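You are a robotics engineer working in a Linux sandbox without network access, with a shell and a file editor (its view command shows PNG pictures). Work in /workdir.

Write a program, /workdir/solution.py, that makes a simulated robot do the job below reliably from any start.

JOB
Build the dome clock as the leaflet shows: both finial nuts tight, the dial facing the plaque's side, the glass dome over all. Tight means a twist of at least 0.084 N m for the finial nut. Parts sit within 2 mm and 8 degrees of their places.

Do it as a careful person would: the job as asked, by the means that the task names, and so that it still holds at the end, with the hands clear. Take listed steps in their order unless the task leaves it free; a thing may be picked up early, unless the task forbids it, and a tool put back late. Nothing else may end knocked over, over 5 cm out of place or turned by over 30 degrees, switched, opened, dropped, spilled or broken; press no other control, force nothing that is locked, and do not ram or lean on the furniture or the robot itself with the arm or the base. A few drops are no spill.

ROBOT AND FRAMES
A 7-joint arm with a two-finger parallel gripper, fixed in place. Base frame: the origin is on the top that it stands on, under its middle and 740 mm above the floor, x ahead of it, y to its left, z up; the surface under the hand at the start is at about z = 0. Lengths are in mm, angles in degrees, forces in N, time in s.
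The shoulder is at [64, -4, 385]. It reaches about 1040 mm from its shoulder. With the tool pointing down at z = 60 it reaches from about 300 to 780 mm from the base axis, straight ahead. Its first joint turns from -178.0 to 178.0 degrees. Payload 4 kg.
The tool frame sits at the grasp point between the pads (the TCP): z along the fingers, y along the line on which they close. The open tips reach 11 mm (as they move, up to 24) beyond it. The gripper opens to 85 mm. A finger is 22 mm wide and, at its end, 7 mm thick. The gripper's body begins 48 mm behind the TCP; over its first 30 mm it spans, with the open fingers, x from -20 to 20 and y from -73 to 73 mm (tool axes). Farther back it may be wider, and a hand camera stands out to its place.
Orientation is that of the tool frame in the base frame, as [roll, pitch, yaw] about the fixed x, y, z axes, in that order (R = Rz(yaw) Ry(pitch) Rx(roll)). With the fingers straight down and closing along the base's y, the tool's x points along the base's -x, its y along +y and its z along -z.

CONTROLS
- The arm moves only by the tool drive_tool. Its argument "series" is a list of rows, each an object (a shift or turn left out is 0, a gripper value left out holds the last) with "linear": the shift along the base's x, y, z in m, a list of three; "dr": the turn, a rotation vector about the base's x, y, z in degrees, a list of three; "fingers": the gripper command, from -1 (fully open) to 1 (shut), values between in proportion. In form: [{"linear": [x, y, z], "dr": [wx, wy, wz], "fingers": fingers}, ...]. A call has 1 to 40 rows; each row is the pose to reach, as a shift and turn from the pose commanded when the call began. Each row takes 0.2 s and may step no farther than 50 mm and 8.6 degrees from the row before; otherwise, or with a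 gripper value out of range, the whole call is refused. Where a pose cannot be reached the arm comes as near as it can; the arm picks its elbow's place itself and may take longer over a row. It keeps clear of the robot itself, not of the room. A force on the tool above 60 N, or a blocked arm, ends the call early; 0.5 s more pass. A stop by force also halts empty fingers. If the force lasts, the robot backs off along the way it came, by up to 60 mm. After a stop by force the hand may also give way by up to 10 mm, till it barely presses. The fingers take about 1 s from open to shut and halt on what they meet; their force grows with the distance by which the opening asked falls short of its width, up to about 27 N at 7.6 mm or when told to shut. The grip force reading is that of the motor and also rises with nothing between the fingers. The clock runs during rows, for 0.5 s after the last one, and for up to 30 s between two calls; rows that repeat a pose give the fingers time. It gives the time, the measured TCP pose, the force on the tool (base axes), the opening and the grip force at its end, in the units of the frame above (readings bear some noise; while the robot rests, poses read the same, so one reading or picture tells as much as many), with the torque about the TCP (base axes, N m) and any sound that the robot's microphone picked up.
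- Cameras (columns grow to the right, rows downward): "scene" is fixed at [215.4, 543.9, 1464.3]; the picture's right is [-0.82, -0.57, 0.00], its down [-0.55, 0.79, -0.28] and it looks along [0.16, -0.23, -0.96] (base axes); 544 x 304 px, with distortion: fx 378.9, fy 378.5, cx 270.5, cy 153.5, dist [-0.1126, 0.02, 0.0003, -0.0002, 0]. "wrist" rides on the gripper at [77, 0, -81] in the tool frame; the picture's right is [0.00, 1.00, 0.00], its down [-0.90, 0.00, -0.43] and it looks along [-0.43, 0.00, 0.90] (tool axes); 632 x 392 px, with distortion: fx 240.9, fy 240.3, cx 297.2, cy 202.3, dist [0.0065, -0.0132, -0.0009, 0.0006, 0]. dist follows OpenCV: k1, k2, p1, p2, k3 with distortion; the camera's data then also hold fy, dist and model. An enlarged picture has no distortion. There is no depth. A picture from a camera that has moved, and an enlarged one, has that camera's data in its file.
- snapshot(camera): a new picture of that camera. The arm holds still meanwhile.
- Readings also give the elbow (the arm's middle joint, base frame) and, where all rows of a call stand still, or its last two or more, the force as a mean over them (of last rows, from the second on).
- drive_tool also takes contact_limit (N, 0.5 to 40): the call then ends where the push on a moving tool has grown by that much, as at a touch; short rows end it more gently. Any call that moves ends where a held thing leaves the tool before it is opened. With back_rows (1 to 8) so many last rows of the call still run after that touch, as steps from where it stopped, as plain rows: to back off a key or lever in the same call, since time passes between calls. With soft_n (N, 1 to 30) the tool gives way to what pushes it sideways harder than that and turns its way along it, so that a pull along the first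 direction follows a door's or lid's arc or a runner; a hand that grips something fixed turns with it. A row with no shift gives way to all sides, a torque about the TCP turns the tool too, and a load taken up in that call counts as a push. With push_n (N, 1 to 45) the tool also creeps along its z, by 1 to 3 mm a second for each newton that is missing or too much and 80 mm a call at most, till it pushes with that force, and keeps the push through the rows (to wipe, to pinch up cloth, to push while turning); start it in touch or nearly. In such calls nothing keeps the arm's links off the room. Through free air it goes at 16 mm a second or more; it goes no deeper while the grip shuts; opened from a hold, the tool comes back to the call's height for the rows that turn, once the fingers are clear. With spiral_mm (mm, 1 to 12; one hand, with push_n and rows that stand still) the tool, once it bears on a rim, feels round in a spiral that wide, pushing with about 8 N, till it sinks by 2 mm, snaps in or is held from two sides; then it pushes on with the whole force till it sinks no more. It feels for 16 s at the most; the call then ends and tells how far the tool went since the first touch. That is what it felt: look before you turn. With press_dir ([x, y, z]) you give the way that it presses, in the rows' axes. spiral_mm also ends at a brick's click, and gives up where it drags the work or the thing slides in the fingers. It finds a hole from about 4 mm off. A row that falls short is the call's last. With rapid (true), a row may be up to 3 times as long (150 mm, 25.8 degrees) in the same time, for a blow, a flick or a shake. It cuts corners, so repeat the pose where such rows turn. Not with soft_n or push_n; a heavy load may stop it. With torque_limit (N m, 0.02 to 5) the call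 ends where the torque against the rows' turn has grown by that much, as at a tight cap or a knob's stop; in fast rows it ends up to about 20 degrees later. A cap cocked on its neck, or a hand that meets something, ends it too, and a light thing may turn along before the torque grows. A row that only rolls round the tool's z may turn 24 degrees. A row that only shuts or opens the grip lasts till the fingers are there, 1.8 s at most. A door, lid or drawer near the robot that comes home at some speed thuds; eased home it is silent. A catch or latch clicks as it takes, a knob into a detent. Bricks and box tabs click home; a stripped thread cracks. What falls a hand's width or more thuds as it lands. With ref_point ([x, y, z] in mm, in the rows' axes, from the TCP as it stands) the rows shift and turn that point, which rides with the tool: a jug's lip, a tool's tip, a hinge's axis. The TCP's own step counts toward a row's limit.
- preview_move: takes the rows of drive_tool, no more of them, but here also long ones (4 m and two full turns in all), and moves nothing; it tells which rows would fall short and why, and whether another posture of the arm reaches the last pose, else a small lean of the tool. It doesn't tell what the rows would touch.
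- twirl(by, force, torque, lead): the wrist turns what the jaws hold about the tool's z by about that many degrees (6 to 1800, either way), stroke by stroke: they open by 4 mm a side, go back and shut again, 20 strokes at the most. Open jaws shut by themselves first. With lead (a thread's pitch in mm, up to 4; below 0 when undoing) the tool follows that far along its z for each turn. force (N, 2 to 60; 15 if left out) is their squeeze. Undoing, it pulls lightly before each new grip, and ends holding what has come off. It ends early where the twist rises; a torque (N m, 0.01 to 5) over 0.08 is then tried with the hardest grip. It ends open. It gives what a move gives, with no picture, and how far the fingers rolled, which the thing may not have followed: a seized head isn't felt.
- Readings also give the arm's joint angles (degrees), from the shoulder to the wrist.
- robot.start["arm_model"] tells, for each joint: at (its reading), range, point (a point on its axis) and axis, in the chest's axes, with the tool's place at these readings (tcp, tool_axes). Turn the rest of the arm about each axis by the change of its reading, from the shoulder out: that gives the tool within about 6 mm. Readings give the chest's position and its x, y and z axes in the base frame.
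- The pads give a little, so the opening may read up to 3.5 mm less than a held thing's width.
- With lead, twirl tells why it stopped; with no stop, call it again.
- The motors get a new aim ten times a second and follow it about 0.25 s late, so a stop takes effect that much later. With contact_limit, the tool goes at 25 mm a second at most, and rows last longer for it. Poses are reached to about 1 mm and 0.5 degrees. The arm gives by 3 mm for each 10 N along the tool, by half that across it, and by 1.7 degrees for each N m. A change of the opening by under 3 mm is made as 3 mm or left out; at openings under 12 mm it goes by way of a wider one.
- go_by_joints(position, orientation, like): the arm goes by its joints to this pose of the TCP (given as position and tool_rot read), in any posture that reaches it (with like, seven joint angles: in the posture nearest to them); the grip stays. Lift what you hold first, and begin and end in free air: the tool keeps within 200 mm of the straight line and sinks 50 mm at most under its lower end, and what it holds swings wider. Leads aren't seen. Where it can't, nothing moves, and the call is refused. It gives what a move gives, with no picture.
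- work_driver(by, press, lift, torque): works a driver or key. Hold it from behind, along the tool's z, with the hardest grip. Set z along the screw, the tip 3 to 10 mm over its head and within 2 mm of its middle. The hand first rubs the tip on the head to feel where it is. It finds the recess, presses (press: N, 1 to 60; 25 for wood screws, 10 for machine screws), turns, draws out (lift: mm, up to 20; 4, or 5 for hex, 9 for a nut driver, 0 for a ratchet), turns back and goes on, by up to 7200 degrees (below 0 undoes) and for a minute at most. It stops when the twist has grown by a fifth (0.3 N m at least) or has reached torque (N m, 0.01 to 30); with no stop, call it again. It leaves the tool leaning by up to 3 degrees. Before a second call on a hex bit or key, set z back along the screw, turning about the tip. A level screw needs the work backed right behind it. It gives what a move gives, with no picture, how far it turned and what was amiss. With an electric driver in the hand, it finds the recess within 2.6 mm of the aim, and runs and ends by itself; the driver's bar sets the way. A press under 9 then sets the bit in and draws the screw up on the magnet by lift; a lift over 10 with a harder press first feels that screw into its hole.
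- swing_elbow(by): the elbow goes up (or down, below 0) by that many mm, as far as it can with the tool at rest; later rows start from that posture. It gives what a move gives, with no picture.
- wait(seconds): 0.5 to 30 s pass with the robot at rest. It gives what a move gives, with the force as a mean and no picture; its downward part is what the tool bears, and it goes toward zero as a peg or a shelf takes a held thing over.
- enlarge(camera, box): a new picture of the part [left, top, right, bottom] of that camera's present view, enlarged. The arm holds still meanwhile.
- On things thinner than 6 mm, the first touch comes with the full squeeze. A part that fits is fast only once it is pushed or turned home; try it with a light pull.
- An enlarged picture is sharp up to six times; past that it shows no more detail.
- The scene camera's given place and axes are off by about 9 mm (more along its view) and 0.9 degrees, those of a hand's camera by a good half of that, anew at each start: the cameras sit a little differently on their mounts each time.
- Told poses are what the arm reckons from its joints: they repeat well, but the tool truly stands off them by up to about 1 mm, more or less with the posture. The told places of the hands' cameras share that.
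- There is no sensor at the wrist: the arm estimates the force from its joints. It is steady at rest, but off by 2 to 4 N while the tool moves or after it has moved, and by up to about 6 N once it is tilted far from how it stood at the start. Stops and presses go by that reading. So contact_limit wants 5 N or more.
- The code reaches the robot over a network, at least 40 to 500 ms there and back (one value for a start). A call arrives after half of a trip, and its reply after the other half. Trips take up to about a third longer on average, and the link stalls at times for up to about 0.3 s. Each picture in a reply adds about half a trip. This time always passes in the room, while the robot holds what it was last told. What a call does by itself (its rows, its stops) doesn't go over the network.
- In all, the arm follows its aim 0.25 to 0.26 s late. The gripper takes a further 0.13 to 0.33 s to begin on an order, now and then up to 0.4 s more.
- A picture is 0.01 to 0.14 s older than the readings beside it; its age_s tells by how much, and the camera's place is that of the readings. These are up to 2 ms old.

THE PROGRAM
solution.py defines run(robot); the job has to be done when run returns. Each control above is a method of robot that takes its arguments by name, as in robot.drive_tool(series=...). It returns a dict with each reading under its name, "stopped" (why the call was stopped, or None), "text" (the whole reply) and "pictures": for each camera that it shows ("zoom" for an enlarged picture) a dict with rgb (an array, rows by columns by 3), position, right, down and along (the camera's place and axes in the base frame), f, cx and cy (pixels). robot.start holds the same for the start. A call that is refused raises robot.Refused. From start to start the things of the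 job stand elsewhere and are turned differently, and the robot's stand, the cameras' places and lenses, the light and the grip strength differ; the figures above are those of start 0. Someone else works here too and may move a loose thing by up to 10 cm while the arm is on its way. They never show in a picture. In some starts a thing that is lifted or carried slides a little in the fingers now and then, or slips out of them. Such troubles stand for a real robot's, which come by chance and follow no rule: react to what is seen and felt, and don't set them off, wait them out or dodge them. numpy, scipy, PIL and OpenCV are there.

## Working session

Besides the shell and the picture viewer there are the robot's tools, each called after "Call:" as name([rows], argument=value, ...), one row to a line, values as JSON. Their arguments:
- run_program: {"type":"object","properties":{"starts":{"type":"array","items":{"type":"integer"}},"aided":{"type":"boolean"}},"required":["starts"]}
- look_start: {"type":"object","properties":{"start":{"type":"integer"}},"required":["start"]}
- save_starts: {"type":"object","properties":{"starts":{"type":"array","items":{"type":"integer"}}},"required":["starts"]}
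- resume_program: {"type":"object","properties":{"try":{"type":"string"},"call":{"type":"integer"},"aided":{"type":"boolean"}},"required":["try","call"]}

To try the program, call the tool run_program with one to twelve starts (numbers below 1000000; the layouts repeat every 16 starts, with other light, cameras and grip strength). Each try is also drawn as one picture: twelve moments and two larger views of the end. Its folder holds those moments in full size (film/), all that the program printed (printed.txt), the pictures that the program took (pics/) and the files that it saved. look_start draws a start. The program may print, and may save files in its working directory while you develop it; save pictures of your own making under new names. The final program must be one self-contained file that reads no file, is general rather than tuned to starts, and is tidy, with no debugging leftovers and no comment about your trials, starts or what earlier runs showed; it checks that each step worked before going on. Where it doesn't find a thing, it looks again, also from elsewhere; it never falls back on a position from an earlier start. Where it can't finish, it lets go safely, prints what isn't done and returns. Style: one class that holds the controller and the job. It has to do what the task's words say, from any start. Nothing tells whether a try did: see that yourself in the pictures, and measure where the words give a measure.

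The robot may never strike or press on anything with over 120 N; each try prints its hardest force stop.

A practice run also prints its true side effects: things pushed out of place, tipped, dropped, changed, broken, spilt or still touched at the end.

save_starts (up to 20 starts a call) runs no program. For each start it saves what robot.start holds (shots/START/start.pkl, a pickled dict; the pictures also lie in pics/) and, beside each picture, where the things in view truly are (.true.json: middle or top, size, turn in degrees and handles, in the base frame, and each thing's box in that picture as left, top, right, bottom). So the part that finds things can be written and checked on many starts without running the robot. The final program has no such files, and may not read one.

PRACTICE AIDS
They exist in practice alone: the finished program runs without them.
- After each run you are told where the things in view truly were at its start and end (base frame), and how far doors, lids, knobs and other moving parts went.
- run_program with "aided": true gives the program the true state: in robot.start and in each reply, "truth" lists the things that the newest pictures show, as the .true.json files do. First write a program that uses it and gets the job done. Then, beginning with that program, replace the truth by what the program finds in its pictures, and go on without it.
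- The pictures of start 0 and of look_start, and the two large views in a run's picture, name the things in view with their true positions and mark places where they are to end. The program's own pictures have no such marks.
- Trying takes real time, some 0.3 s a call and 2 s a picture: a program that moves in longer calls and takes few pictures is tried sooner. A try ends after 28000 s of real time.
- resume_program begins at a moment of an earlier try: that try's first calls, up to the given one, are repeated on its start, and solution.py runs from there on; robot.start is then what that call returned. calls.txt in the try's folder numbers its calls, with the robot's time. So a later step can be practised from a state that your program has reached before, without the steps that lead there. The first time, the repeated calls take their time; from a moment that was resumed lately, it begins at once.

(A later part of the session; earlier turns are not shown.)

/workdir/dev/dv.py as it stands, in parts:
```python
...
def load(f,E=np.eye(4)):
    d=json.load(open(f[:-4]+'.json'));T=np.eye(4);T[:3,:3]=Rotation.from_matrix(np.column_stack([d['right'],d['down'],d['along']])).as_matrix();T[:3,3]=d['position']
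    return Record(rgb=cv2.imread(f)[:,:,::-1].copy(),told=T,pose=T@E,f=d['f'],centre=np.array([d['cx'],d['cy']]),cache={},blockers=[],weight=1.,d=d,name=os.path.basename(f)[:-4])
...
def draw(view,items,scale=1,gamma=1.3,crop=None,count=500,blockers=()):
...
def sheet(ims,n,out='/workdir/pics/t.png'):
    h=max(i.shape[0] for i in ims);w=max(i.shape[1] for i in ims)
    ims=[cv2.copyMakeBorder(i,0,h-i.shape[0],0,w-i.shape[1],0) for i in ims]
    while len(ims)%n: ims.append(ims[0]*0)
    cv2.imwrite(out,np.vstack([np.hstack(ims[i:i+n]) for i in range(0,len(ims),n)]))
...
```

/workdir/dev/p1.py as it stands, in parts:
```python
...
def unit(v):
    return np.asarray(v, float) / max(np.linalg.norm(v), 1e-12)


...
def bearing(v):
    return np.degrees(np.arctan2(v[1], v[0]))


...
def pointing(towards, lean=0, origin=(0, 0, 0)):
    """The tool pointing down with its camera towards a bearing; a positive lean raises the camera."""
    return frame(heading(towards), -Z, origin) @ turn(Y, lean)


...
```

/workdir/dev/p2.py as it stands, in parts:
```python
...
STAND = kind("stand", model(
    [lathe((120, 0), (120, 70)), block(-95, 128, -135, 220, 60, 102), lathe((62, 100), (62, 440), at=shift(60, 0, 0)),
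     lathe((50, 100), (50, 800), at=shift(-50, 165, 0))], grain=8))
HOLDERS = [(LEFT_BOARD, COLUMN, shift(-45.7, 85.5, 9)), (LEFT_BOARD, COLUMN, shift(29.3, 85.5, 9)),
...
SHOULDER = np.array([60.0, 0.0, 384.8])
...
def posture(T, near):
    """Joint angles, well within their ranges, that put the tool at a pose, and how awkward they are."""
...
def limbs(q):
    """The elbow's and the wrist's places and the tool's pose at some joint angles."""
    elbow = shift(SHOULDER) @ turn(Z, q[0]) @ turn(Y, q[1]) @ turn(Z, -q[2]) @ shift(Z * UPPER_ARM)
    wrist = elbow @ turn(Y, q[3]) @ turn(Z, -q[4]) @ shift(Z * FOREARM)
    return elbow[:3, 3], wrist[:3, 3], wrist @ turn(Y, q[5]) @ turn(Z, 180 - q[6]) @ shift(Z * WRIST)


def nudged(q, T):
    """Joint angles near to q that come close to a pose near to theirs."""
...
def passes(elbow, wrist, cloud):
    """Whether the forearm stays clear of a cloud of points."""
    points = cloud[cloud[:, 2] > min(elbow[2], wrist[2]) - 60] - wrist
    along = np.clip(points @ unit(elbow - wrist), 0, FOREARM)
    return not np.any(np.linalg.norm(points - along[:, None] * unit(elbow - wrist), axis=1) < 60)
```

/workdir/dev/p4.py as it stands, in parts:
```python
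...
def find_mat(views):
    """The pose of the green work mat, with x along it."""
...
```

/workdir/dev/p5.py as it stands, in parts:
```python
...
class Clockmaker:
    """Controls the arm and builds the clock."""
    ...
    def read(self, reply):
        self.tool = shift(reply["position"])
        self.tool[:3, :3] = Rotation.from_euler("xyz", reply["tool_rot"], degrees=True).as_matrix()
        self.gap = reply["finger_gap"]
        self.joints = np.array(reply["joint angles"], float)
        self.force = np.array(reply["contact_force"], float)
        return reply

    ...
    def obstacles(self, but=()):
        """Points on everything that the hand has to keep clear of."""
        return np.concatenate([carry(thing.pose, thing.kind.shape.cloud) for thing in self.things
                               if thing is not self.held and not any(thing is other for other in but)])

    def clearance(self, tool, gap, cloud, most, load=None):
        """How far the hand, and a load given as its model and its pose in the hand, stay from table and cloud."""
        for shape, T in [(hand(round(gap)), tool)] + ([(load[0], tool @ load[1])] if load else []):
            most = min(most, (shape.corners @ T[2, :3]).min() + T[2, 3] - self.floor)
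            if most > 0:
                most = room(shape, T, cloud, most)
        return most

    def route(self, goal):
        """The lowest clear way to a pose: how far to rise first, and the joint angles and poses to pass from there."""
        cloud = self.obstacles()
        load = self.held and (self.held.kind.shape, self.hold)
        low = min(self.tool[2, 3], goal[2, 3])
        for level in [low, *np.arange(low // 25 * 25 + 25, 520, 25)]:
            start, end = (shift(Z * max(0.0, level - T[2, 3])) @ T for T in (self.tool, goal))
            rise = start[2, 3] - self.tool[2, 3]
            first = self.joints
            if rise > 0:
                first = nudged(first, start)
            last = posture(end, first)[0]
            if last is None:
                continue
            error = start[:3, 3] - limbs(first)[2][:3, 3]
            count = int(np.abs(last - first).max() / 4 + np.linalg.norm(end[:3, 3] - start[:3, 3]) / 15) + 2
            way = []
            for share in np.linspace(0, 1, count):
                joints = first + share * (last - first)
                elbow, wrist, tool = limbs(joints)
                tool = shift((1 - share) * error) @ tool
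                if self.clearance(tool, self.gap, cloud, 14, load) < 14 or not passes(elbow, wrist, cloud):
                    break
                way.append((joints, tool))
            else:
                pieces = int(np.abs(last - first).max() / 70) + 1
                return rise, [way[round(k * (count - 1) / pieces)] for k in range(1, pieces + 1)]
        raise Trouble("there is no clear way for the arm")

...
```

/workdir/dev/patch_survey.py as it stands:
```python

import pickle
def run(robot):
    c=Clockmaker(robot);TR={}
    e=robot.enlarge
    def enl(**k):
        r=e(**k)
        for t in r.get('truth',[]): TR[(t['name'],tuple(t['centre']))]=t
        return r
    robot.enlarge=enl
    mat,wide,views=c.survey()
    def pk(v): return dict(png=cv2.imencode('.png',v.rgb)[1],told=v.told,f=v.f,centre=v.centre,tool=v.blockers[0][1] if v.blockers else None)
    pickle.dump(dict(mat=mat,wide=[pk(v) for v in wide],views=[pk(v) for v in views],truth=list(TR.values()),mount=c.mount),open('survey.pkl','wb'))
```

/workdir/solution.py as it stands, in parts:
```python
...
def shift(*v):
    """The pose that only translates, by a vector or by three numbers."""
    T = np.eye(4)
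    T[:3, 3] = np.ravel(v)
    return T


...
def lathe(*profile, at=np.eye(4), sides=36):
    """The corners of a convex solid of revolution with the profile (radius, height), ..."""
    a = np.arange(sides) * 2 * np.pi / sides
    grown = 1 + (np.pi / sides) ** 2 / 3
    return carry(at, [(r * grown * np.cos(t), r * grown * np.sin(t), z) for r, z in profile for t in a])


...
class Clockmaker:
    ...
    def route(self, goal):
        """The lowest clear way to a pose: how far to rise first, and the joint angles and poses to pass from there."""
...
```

Call:
run_program(starts=[17,18,19,20,21,22,23], aided=true)

```text
start 17: the program ran to its end; ended at 74 s after 64 calls; force stops 0; side effects: none; picture: runs/013_start17/film.png
truly, at the start (base frame, mm): dome clock base middle [339.0, 341.0, 50.0], turned 123.0 degrees; guard cup middle [468.0, 553.0, 7.0], turned -38.0 degrees; pendulum carrier middle [703.0, 446.0, 29.0], turned 104.0 degrees; pendulum ball middle [742.0, 409.0, 8.0], turned -85.0 degrees; pendulum ball middle [621.0, 322.0, 17.0], turned -40.0 degrees; pendulum ball middle [489.0, 156.0, 8.0], turned 143.0 degrees; pendulum ball middle [551.0, 238.0, 8.0], turned 32.0 degrees; column plinth middle [513.0, 200.0, 5.0], turned -85.0 degrees; fluted column middle [671.0, 342.0, 37.0], turned -136.0 degrees; column plinth middle [460.0, 289.0, 5.0], turned 43.0 degrees; fluted column middle [617.0, 289.0, 37.0], turned -136.0 degrees; clock platform middle [268.0, 146.0, 25.0], turned -135.0 degrees; dome clock movement middle [430.0, 52.0, 30.0], turned 134.0 degrees; dial crest middle [279.0, 72.0, 27.0], turned -135.0 degrees; glass dome middle [241.0, -60.0, 89.0], turned -136.0 degrees; finial nut middle [442.0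, 166.0, 7.0], turned 138.0 degrees
truly, at the end (base frame, mm): dome clock base middle [339.0, 341.0, 50.0], turned 123.0 degrees; guard cup middle [468.0, 553.0, 7.0], turned -38.0 degrees; pendulum carrier middle [703.0, 446.0, 29.0], turned 104.0 degrees; pendulum ball middle [742.0, 409.0, 8.0], turned -85.0 degrees; pendulum ball middle [621.0, 322.0, 17.0], turned -40.0 degrees; pendulum ball middle [489.0, 156.0, 8.0], turned 143.0 degrees; pendulum ball middle [551.0, 238.0, 8.0], turned 32.0 degrees; column plinth middle [513.0, 200.0, 5.0], turned -85.0 degrees; fluted column middle [671.0, 342.0, 37.0], turned -136.0 degrees; column plinth middle [460.0, 289.0, 5.0], turned 43.0 degrees; fluted column middle [617.0, 289.0, 37.0], turned -136.0 degrees; clock platform middle [268.0, 146.0, 25.0], turned -135.0 degrees; dome clock movement middle [430.0, 52.0, 30.0], turned 134.0 degrees; dial crest middle [279.0, 72.0, 27.0], turned -135.0 degrees; glass dome middle [241.0, -60.0, 89.0], turned -136.0 degrees; finial nut middle [442.0, 166.0, 7.0], turned 138.0 degrees

start 18: the program crashed; ended at 2 s after 3 calls; force stops 0; side effects: none; picture: runs/013_start18/film.png
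truly, at the start (base frame, mm): dome clock base middle [306.0, 370.0, 50.0], turned -166.0 degrees; guard cup middle [164.0, 508.0, 7.0], turned 140.0 degrees; pendulum carrier middle [122.0, 569.0, 29.0], turned -112.0 degrees; pendulum ball middle [447.0, 681.0, 17.0], turned -103.0 degrees; pendulum ball middle [126.0, 321.0, 8.0], turned -37.0 degrees; pendulum ball middle [398.0, 507.0, 17.0], turned 57.0 degrees; pendulum ball middle [161.0, 709.0, 8.0], turned -39.0 degrees; column plinth middle [195.0, 421.0, 5.0], turned 115.0 degrees; fluted column middle [424.0, 644.0, 37.0], turned -98.0 degrees; column plinth middle [443.0, 409.0, 5.0], turned 11.0 degrees; fluted column middle [413.0, 570.0, 37.0], turned -98.0 degrees; clock platform middle [284.0, 186.0, 25.0], turned -89.0 degrees; dome clock movement middle [427.0, 318.0, 27.0], turned 98.0 degrees; dial crest middle [344.0, 143.0, 27.0], turned -89.0 degrees; glass dome middle [327.0, -8.0, 89.0], turned 160.0 degrees; finial nut middle [152.0, 219.0, 7.0], turned -165.0 degrees
truly, at the end (base frame, mm): dome clock base middle [306.0, 370.0, 50.0], turned -166.0 degrees; guard cup middle [164.0, 508.0, 7.0], turned 140.0 degrees; pendulum carrier middle [122.0, 569.0, 29.0], turned -112.0 degrees; pendulum ball middle [447.0, 681.0, 17.0], turned -103.0 degrees; pendulum ball middle [126.0, 321.0, 8.0], turned -37.0 degrees; pendulum ball middle [398.0, 507.0, 17.0], turned 57.0 degrees; pendulum ball middle [161.0, 709.0, 8.0], turned -39.0 degrees; column plinth middle [195.0, 421.0, 5.0], turned 115.0 degrees; fluted column middle [424.0, 644.0, 37.0], turned -98.0 degrees; column plinth middle [443.0, 409.0, 5.0], turned 11.0 degrees; fluted column middle [413.0, 570.0, 37.0], turned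 -98.0 degrees; clock platform middle [284.0, 186.0, 25.0], turned -89.0 degrees; dome clock movement middle [427.0, 318.0, 27.0], turned 98.0 degrees; dial crest middle [344.0, 143.0, 27.0], turned -89.0 degrees; glass dome middle [327.0, -8.0, 89.0], turned 160.0 degrees; finial nut middle [152.0, 219.0, 7.0], turned -165.0 degrees
Traceback (most recent call last):
  File "solution.py", line 711, in run
    mat,wide,views=c.survey()
                   ~~~~~~~~^^
  File "solution.py", line 683, in survey
    self.overlook(mat[:3, 3], bearing(mat[:3, 3] - SHOULDER) + extra, 360)
    ~~~~~~~~~~~~~^^^^^^^^^^^^^^^^^^^^^^^^^^^^^^^^^^^^^^^^^^^^^^^^^^^^^^^^^
  File "solution.py", line 673, in overlook
    self.travel(min(poses, key=lambda T: posture(T, self.joints)[1] + angle(T[:3, 0], heading(towards)) / 2))
    ~~~~~~~~~~~^^^^^^^^^^^^^^^^^^^^^^^^^^^^^^^^^^^^^^^^^^^^^^^^^^^^^^^^^^^^^^^^^^^^^^^^^^^^^^^^^^^^^^^^^^^^^^
  File "solution.py", line 636, in travel
    rise, way = self.route(goal)
                ~~~~~~~~~~^^^^^^
  File "solution.py", line 632, in route
    raise Trouble("there is no clear way for the arm")
<run_path>.Trouble: there is no clear way for the arm

start 19: the program ran to its end; ended at 78 s after 68 calls; force stops 0; side effects: none; picture: runs/013_start19/film.png
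truly, at the start (base frame, mm): dome clock base middle [509.0, 156.0, 50.0], turned -135.0 degrees; guard cup middle [664.0, 113.0, 7.0], turned 167.0 degrees; pendulum carrier middle [455.0, 252.0, 29.0], turned -54.0 degrees; pendulum ball middle [450.0, 318.0, 8.0], turned 164.0 degrees; pendulum ball middle [756.0, 441.0, 8.0], turned -71.0 degrees; pendulum ball middle [710.0, 151.0, 8.0], turned -7.0 degrees; pendulum ball middle [690.0, 268.0, 17.0], turned 154.0 degrees; column plinth middle [412.0, 485.0, 5.0], turned -125.0 degrees; fluted column middle [760.0, 300.0, 37.0], turned -133.0 degrees; column plinth middle [536.0, 38.0, 5.0], turned -47.0 degrees; fluted column middle [709.0, 246.0, 37.0], turned -133.0 degrees; clock platform middle [356.0, 40.0, 25.0], turned -140.0 degrees; dome clock movement middle [294.0, 272.0, 27.0], turned 11.0 degrees; dial crest middle [362.0, -34.0, 27.0], turned -140.0 degrees; glass dome middle [262.0, -114.0, 89.0], turned -113.0 degrees; finial nut middle [389.0, -93.0, 16.0], turned 47.0 degrees
truly, at the end (base frame, mm): dome clock base middle [509.0, 156.0, 50.0], turned -135.0 degrees; guard cup middle [664.0, 113.0, 7.0], turned 167.0 degrees; pendulum carrier middle [455.0, 252.0, 29.0], turned -54.0 degrees; pendulum ball middle [450.0, 318.0, 8.0], turned 164.0 degrees; pendulum ball middle [756.0, 441.0, 8.0], turned -71.0 degrees; pendulum ball middle [710.0, 151.0, 8.0], turned -7.0 degrees; pendulum ball middle [690.0, 268.0, 17.0], turned 154.0 degrees; column plinth middle [412.0, 485.0, 5.0], turned -125.0 degrees; fluted column middle [760.0, 300.0, 37.0], turned -133.0 degrees; column plinth middle [536.0, 38.0, 5.0], turned -47.0 degrees; fluted column middle [709.0, 246.0, 37.0], turned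 -133.0 degrees; clock platform middle [356.0, 40.0, 25.0], turned -140.0 degrees; dome clock movement middle [294.0, 272.0, 27.0], turned 11.0 degrees; dial crest middle [362.0, -34.0, 27.0], turned -140.0 degrees; glass dome middle [262.0, -114.0, 89.0], turned -113.0 degrees; finial nut middle [389.0, -93.0, 16.0], turned 47.0 degrees

start 20: the program ran to its end; ended at 87 s after 67 calls; force stops 0; side effects: none; picture: runs/013_start20/film.png
truly, at the start (base frame, mm): dome clock base middle [532.0, 75.0, 50.0], turned 42.0 degrees; guard cup middle [820.0, 252.0, 7.0], turned -10.0 degrees; pendulum carrier middle [488.0, 311.0, 29.0], turned 64.0 degrees; pendulum ball middle [428.0, 189.0, 8.0], turned 170.0 degrees; pendulum ball middle [512.0, 215.0, 8.0], turned 100.0 degrees; pendulum ball middle [801.0, 261.0, 8.0], turned -174.0 degrees; pendulum ball middle [660.0, 206.0, 17.0], turned -30.0 degrees; column plinth middle [594.0, 251.0, 14.0], turned -126.0 degrees; fluted column middle [744.0, 191.0, 37.0], turned -136.0 degrees; column plinth middle [621.0, 15.0, 5.0], turned -27.0 degrees; fluted column middle [690.0, 139.0, 37.0], turned -136.0 degrees; clock platform middle [377.0, -22.0, 25.0], turned -136.0 degrees; dome clock movement middle [406.0, 145.0, 27.0], turned -35.0 degrees; dial crest middle [387.0, -96.0, 27.0], turned -136.0 degrees; glass dome middle [216.0, -156.0, 89.0], turned -118.0 degrees; finial nut middle [287.0, 164.0, 7.0], turned -66.0 degrees
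truly, at the end (base frame, mm): dome clock base middle [532.0, 75.0, 50.0], turned 42.0 degrees; guard cup middle [820.0, 252.0, 7.0], turned -10.0 degrees; pendulum carrier middle [488.0, 311.0, 29.0], turned 64.0 degrees; pendulum ball middle [428.0, 189.0, 8.0], turned 170.0 degrees; pendulum ball middle [512.0, 215.0, 8.0], turned 100.0 degrees; pendulum ball middle [801.0, 261.0, 8.0], turned -174.0 degrees; pendulum ball middle [660.0, 206.0, 17.0], turned -30.0 degrees; column plinth middle [594.0, 251.0, 14.0], turned -126.0 degrees; fluted column middle [744.0, 191.0, 37.0], turned -136.0 degrees; column plinth middle [621.0, 15.0, 5.0], turned -27.0 degrees; fluted column middle [690.0, 139.0, 37.0], turned -136.0 degrees; clock platform middle [377.0, -22.0, 25.0], turned -136.0 degrees; dome clock movement middle [406.0, 145.0, 27.0], turned -35.0 degrees; dial crest middle [387.0, -96.0, 27.0], turned -136.0 degrees; glass dome middle [216.0, -156.0, 89.0], turned -118.0 degrees; finial nut middle [287.0, 164.0, 7.0], turned -66.0 degrees

start 21: the program ran to its end; ended at 93 s after 67 calls; force stops 0; side effects: none; picture: runs/013_start21/film.png
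truly, at the start (base frame, mm): dome clock base middle [464.0, 123.0, 50.0], turned -133.0 degrees; guard cup middle [539.0, 199.0, 12.0], turned 6.0 degrees; pendulum carrier middle [678.0, 251.0, 38.0], turned -141.0 degrees; pendulum ball middle [756.0, 148.0, 8.0], turned -28.0 degrees; pendulum ball middle [308.0, 163.0, 8.0], turned -166.0 degrees; pendulum ball middle [602.0, 375.0, 17.0], turned -21.0 degrees; pendulum ball middle [608.0, 81.0, 8.0], turned 120.0 degrees; column plinth middle [436.0, 340.0, 5.0], turned 35.0 degrees; fluted column middle [743.0, 260.0, 37.0], turned -118.0 degrees; column plinth middle [535.0, 375.0, 5.0], turned 31.0 degrees; fluted column middle [708.0, 194.0, 37.0], turned -118.0 degrees; clock platform middle [350.0, -11.0, 25.0], turned -133.0 degrees; dome clock movement middle [354.0, 221.0, 27.0], turned -122.0 degrees; dial crest middle [364.0, -84.0, 27.0], turned -133.0 degrees; glass dome middle [288.0, -243.0, 89.0], turned 161.0 degrees; finial nut middle [450.0, -140.0, 7.0], turned -159.0 degrees
truly, at the end (base frame, mm): dome clock base middle [464.0, 123.0, 50.0], turned -133.0 degrees; guard cup middle [539.0, 199.0, 12.0], turned 6.0 degrees; pendulum carrier middle [678.0, 251.0, 38.0], turned -141.0 degrees; pendulum ball middle [756.0, 148.0, 8.0], turned -28.0 degrees; pendulum ball middle [308.0, 163.0, 8.0], turned -166.0 degrees; pendulum ball middle [602.0, 375.0, 17.0], turned -21.0 degrees; pendulum ball middle [608.0, 81.0, 8.0], turned 120.0 degrees; fluted column middle [743.0, 260.0, 37.0], turned -118.0 degrees; column plinth middle [535.0, 375.0, 5.0], turned 31.0 degrees; fluted column middle [708.0, 194.0, 37.0], turned -118.0 degrees; clock platform middle [350.0, -11.0, 25.0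], turned -133.0 degrees; dome clock movement middle [354.0, 221.0, 27.0], turned -122.0 degrees; dial crest middle [364.0, -84.0, 27.0], turned -133.0 degrees; glass dome middle [288.0, -243.0, 89.0], turned 161.0 degrees; finial nut middle [450.0, -140.0, 7.0], turned -159.0 degrees; finial nut middle [538.0, -8.0, 7.0], turned -23.0 degrees

start 22: the program ran to its end; ended at 108 s after 68 calls; force stops 0; side effects: none; picture: runs/013_start22/film.png
truly, at the start (base frame, mm): dome clock base middle [566.0, 101.0, 50.0], turned -135.0 degrees; guard cup middle [719.0, 129.0, 11.0], turned -43.0 degrees; pendulum carrier middle [518.0, 354.0, 29.0], turned 139.0 degrees; pendulum ball middle [776.0, 391.0, 8.0], turned 124.0 degrees; pendulum ball middle [764.0, 353.0, 8.0], turned -13.0 degrees; pendulum ball middle [530.0, 340.0, 8.0], turned 45.0 degrees; pendulum ball middle [627.0, 432.0, 8.0], turned 117.0 degrees; column plinth middle [653.0, 271.0, 14.0], turned -11.0 degrees; fluted column middle [774.0, 237.0, 37.0], turned -135.0 degrees; column plinth middle [451.0, 362.0, 5.0], turned 168.0 degrees; fluted column middle [721.0, 184.0, 37.0], turned -135.0 degrees; clock platform middle [325.0, 52.0, 25.0], turned -131.0 degrees; dome clock movement middle [680.0, 59.0, 27.0], turned -21.0 degrees; dial crest middle [341.0, -20.0, 27.0], turned -131.0 degrees; glass dome middle [241.0, -147.0, 89.0], turned -40.0 degrees; finial nut middle [475.0, 295.0, 7.0], turned -122.0 degrees
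truly, at the end (base frame, mm): dome clock base middle [566.0, 101.0, 50.0], turned -135.0 degrees; guard cup middle [719.0, 129.0, 11.0], turned -43.0 degrees; pendulum carrier middle [518.0, 354.0, 29.0], turned 139.0 degrees; pendulum ball middle [776.0, 391.0, 8.0], turned 124.0 degrees; pendulum ball middle [764.0, 353.0, 8.0], turned -13.0 degrees; pendulum ball middle [530.0, 340.0, 8.0], turned 45.0 degrees; pendulum ball middle [627.0, 432.0, 8.0], turned 117.0 degrees; column plinth middle [653.0, 271.0, 14.0], turned -11.0 degrees; fluted column middle [774.0, 237.0, 37.0], turned -135.0 degrees; fluted column middle [721.0, 184.0, 37.0], turned -135.0 degrees; clock platform middle [325.0, 52.0, 25.0], turned -131.0 degrees; dome clock movement middle [680.0, 59.0, 27.0], turned -21.0 degrees; dial crest middle [341.0, -20.0, 27.0], turned -131.0 degrees; glass dome middle [241.0, -147.0, 89.0], turned -40.0 degrees; finial nut middle [475.0, 295.0, 7.0], turned -122.0 degrees; finial nut middle [439.0, 109.0, 7.0], turned -66.0 degrees

start 23: the program ran to its end; ended at 67 s after 65 calls; force stops 0; side effects: none; picture: runs/013_start23/film.png
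truly, at the start (base frame, mm): dome clock base middle [473.0, 149.0, 50.0], turned -134.0 degrees; guard cup middle [716.0, 288.0, 16.0], turned -80.0 degrees; pendulum carrier middle [517.0, 480.0, 29.0], turned 50.0 degrees; pendulum ball middle [571.0, 274.0, 17.0], turned -88.0 degrees; pendulum ball middle [499.0, 421.0, 8.0], turned -160.0 degrees; pendulum ball middle [658.0, 391.0, 8.0], turned 50.0 degrees; pendulum ball middle [303.0, 265.0, 8.0], turned -170.0 degrees; column plinth middle [648.0, 430.0, 5.0], turned 144.0 degrees; fluted column middle [668.0, 272.0, 37.0], turned -135.0 degrees; column plinth middle [749.0, 203.0, 5.0], turned -153.0 degrees; fluted column middle [615.0, 219.0, 37.0], turned -135.0 degrees; clock platform middle [305.0, 49.0, 25.0], turned -136.0 degrees; dome clock movement middle [172.0, 259.0, 27.0], turned 43.0 degrees; dial crest middle [315.0, -25.0, 27.0], turned -136.0 degrees; glass dome middle [196.0, -125.0, 89.0], turned 152.0 degrees; finial nut middle [311.0, 196.0, 7.0], turned -108.0 degrees
truly, at the end (base frame, mm): dome clock base middle [473.0, 149.0, 50.0], turned -134.0 degrees; guard cup middle [716.0, 288.0, 16.0], turned -80.0 degrees; pendulum carrier middle [517.0, 480.0, 29.0], turned 50.0 degrees; pendulum ball middle [571.0, 274.0, 17.0], turned -88.0 degrees; pendulum ball middle [658.0, 391.0, 8.0], turned 50.0 degrees; column plinth middle [648.0, 430.0, 5.0], turned 144.0 degrees; fluted column middle [668.0, 272.0, 37.0], turned -135.0 degrees; column plinth middle [749.0, 203.0, 5.0], turned -153.0 degrees; fluted column middle [615.0, 219.0, 37.0], turned -135.0 degrees; clock platform middle [305.0, 49.0, 25.0], turned -136.0 degrees; dome clock movement middle [172.0, 259.0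, 27.0], turned 43.0 degrees; dial crest middle [315.0, -25.0, 27.0], turned -136.0 degrees; glass dome middle [196.0, -125.0, 89.0], turned 152.0 degrees; finial nut middle [311.0, 196.0, 7.0], turned -108.0 degrees; finial nut middle [527.0, 49.0, 7.0], turned 132.0 degrees; movement parts board middle [325.0, 27.0, 11.0], turned -136.0 degrees
```

```bash
cd /workdir && cat runs/013_start18/calls.txt | cut -c1-400; ls runs/013_start18 runs/013_start18/pics; python3 -c "
import pickle
d=pickle.load(open('shots/2/start.pkl','rb'));print({k:v for k,v in d.items() if k not in('pictures','arm_model','text','truth')})"
```

```text
1 0.1 s enlarge
2 0.4 s enlarge
3 1.9 s drive_tool
runs/013_start18:
calls.txt
film
film.png
pics
printed.txt
solution.py

runs/013_start18/pics:
000_scene.json
000_scene.png
000_wrist.json
000_wrist.png
001_zoom.json
001_zoom.png
002_zoom.json
002_zoom.png
{'stopped': None, 'clock': 0.0, 'position': [107.9, 413.5, 328.3], 'tool_rot': [-180.0, 0.0, 179.8], 'contact_force': [0.0, 0.0, 0.0], 'wrist_torque': [0.0, 0.0, 0.0], 'finger_gap': 85.1, 'gripper_force': 0.1, 'joint angles': [77.9, 19.3, -7.1, 98.2, 2.6, 62.6, 94.0], 'elbow': [93.8, 134.0, 782.2], 'chest position': [0.0, -0.0, 384.7], 'chest axes': [[1.0, 0.0, 0.0], [0.0, 1.0, 0.0], [0.0, 0.0, 1.0]]}
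```

```bash
cd /workdir && cat > dev/t6.py <<'EOF'
exec(open('/workdir/dev/dv.py').read())
for f in ('p4','p5'): exec(open(f'/workdir/dev/{f}.py').read())
import pickle
class R: pass
r=R();r.start=pickle.load(open('shots/2/start.pkl','rb'))
c=Clockmaker(r)
V=[load(f'runs/013_start18/pics/00{i}_zoom.png') for i in (1,2)]
mat=find_mat(V);print(mat[:3,3],bearing(mat[:3,0]))
c.floor=280;c.tool[2,3]=360;c.joints=nudged(c.joints,c.tool)
for extra in (120,0,-120):
    place=mat[:3,3];towards=bearing(mat[:3, 3] - SHOULDER) + extra
    out = (np.asarray(place) - SHOULDER) * [1, 1, 0]
    place = SHOULDER * [1, 1, 0] + unit(out) * np.clip(np.linalg.norm(out), 310, 620) + Z * 360
    T=pointing(towards,0,place);print(place,posture(T,c.joints))
    cloud=c.obstacles()
    print(c.clearance(c.tool,85,cloud,50),c.clearance(T,85,cloud,50),passes(*limbs(c.joints)[:2],cloud),passes(*limbs(posture(T,c.joints)[0])[:2],cloud))
EOF
python3 dev/t6.py
```

```text
[307.5 355.    0. ] 90.0
[307.5 355.  360. ] (array([ 55.12,  19.32,   0.  ,  91.63,   0.  ,  69.05, 120.  ]), np.float64(3.214660660588202))
50 50 True True
[307.5 355.  360. ] (array([55.12, 19.32,  0.  , 91.63,  0.  , 69.05,  0.  ]), np.float64(6.620310176804828))
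50 50 True True
[307.5 355.  360. ] (array([  55.12,   19.32,    0.  ,   91.63,    0.  ,   69.05, -120.  ]), np.float64(12.620310176804828))
50 50 True True
```

View /workdir/runs/013_start18/film.png

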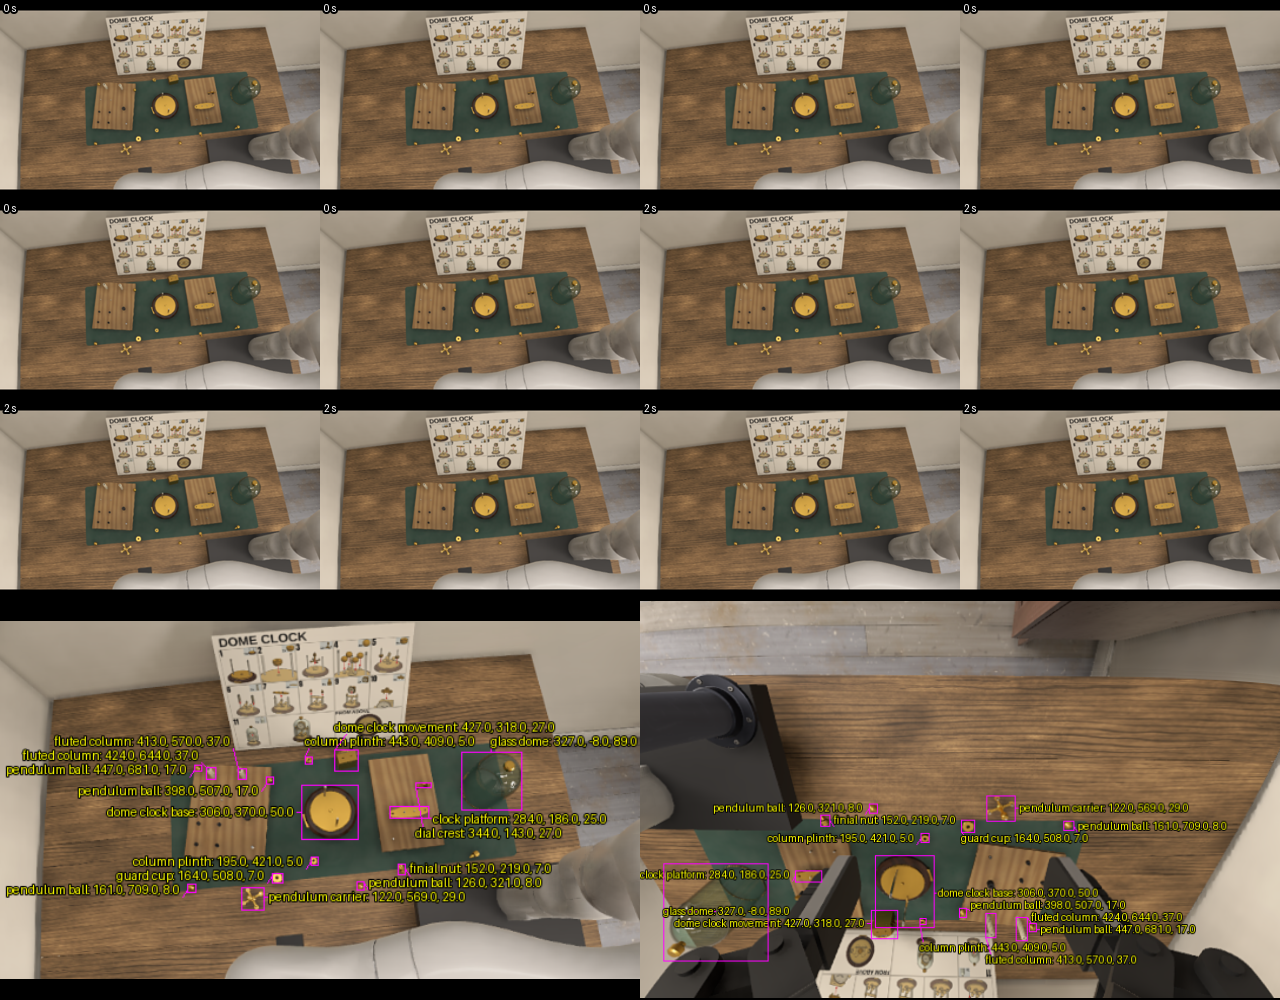

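```bash
cd /workdir && cat >> dev/t6.py <<'EOF'
print(json.load(open('runs/013_start18/pics/002_zoom.json')), json.load(open('runs/013_start18/pics/000_wrist.json')))
for extra in (120,105,135,90,150):
    T=pointing(bearing(mat[:3, 3] - SHOULDER) + extra,0,place)
    print(extra,posture(T,c.joints))
    try: print(c.route(T)[0])
    except Trouble as e: print(e)
EOF
python3 dev/t6.py; sed -n 668,690p solution.py
```

```text
[307.5 355.    0. ] 90.0
[307.5 355.  360. ] (array([ 55.12,  19.32,   0.  ,  91.63,   0.  ,  69.05, 120.  ]), np.float64(3.214660660588202))
50 50 True True
[307.5 355.  360. ] (array([55.12, 19.32,  0.  , 91.63,  0.  , 69.05,  0.  ]), np.float64(6.620310176804828))
50 50 True True
[307.5 355.  360. ] (array([  55.12,   19.32,    0.  ,   91.63,    0.  ,   69.05, -120.  ]), np.float64(12.620310176804828))
50 50 True True
{'position': [-84.7, 460.0, 432.3], 'right': [0.0003, 1.0, -0.0006], 'down': [0.9034, 0.0, 0.4289], 'along': [0.4289, -0.0006, -0.9034], 'f': 207.1, 'cx': 286.5, 'cy': 201.9, 'age_s': 0.03} {'position': [-84.7, 460.0, 432.3], 'right': [0.0006, 1.0, -0.0009], 'down': [0.9034, -0.0002, 0.4288], 'along': [0.4288, -0.0011, -0.9034], 'f': 240.9, 'cx': 297.2, 'cy': 202.3, 'fy': 240.3, 'dist': [0.0065, -0.0132, -0.0009, 0.0006, 0], 'model': 'radial', 'age_s': 0.044}
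120 (array([ 55.12,  19.32,   0.  ,  91.63,   0.  ,  69.05, 120.  ]), np.float64(3.214660660588202))
0.0
105 (array([ 55.12,  19.32,   0.  ,  91.63,   0.  ,  69.05, 105.  ]), np.float64(2.464660660588202))
0.0
135 (array([ 55.12,  19.32,   0.  ,  91.63,   0.  ,  69.05, 135.  ]), np.float64(3.964660660588202))
0.0
90 (array([55.12, 19.32,  0.  , 91.63,  0.  , 69.05, 90.  ]), np.float64(2.1203101768048263))
0.0
150 (array([ 55.12,  19.32,   0.  ,  91.63,   0.  ,  69.05, 150.  ]), np.float64(4.714660660588202))
0.0
    def overlook(self, place, towards, height=340):
        """Takes the hand high over a place, or as near to that as it comes with ease."""
        out = (np.asarray(place) - SHOULDER) * [1, 1, 0]
        place = SHOULDER * [1, 1, 0] + unit(out) * np.clip(np.linalg.norm(out), 310, 620) + Z * height
        poses = [pointing(towards + extra, 0, place) for extra in (0, 15, -15, 30, -30)]
        self.travel(min(poses, key=lambda T: posture(T, self.joints)[1] + angle(T[:3, 0], heading(towards)) / 2))

    def survey(self):
        """Pictures of the whole work place from above everything on it."""
        self.floor = 280.0
        self.open_to(85)
        wide = [self.picture(camera="scene"), self.picture()]
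        self.check(self.glide(placed(self.tool, [*self.tool[:2, 3], 360])))
        mat = find_mat(wide)
        for extra in (120, 0, -120):
            self.overlook(mat[:3, 3], bearing(mat[:3, 3] - SHOULDER) + extra, 360)
            wide.append(self.picture())
        mat = find_mat(wide)
        stations = ([(x, -50 * s, 90 * s) for s in SIDES for x in (-260, 0, 260)] + [(-100, 0, 0), (100, 0, 180)])
        stations = [(carry(mat, [x, y, 0]), bearing(mat[:3, 0]) + towards) for x, y, towards in stations]
        stations.sort(key=lambda station: wrap(station[1] - bearing(station[0] - SHOULDER)))
        views = []
        for place, towards in stations:
```

```bash
cd /workdir && cat > dev/t7.py <<'EOF'
exec(open('/workdir/dev/dv.py').read())
V=[load(f'runs/013_start18/pics/002_zoom.png'),load(f'runs/013_start18/pics/001_zoom.png')]
sheet([draw(v,[(STAND.shape,np.eye(4))],1.3,1.6,count=900) for v in V],1)
EOF
python3 dev/t7.py
```

```text
(no output)
```

View /workdir/pics/t.png

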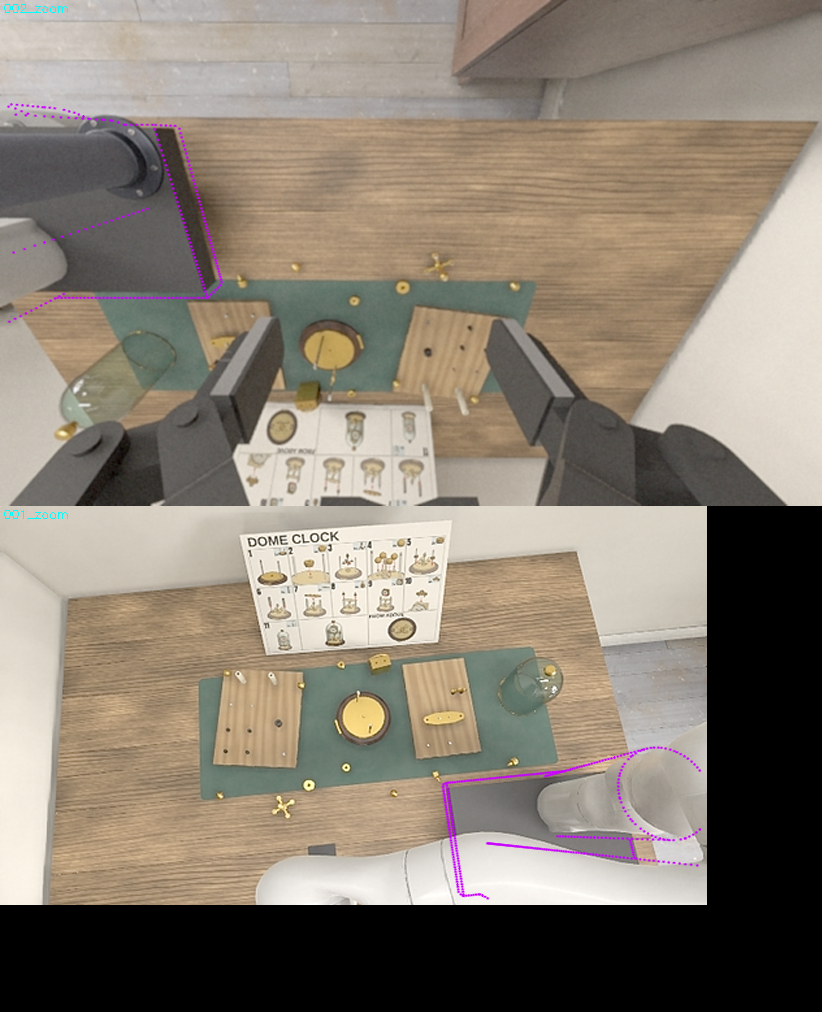

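```bash
cd /workdir && python3 - <<'EOF'
import re
s=open('dev/p2.py').read()
s=s.replace("lathe((50, 100), (50, 800), at=shift(-50, 165, 0))","lathe((36, 100), (36, 700), at=shift(-50, 165, 0))")
open('dev/p2.py','w').write(s)
s=open('dev/p5.py').read()
s=s.replace("not passes(elbow, wrist, cloud)","not passes(elbow, wrist, cloud[len(STAND.shape.cloud):])")
open('dev/p5.py','w').write(s)
EOF
cat dev/p[1-5].py dev/patch_survey.py > solution.py
```

```text
(no output)
```

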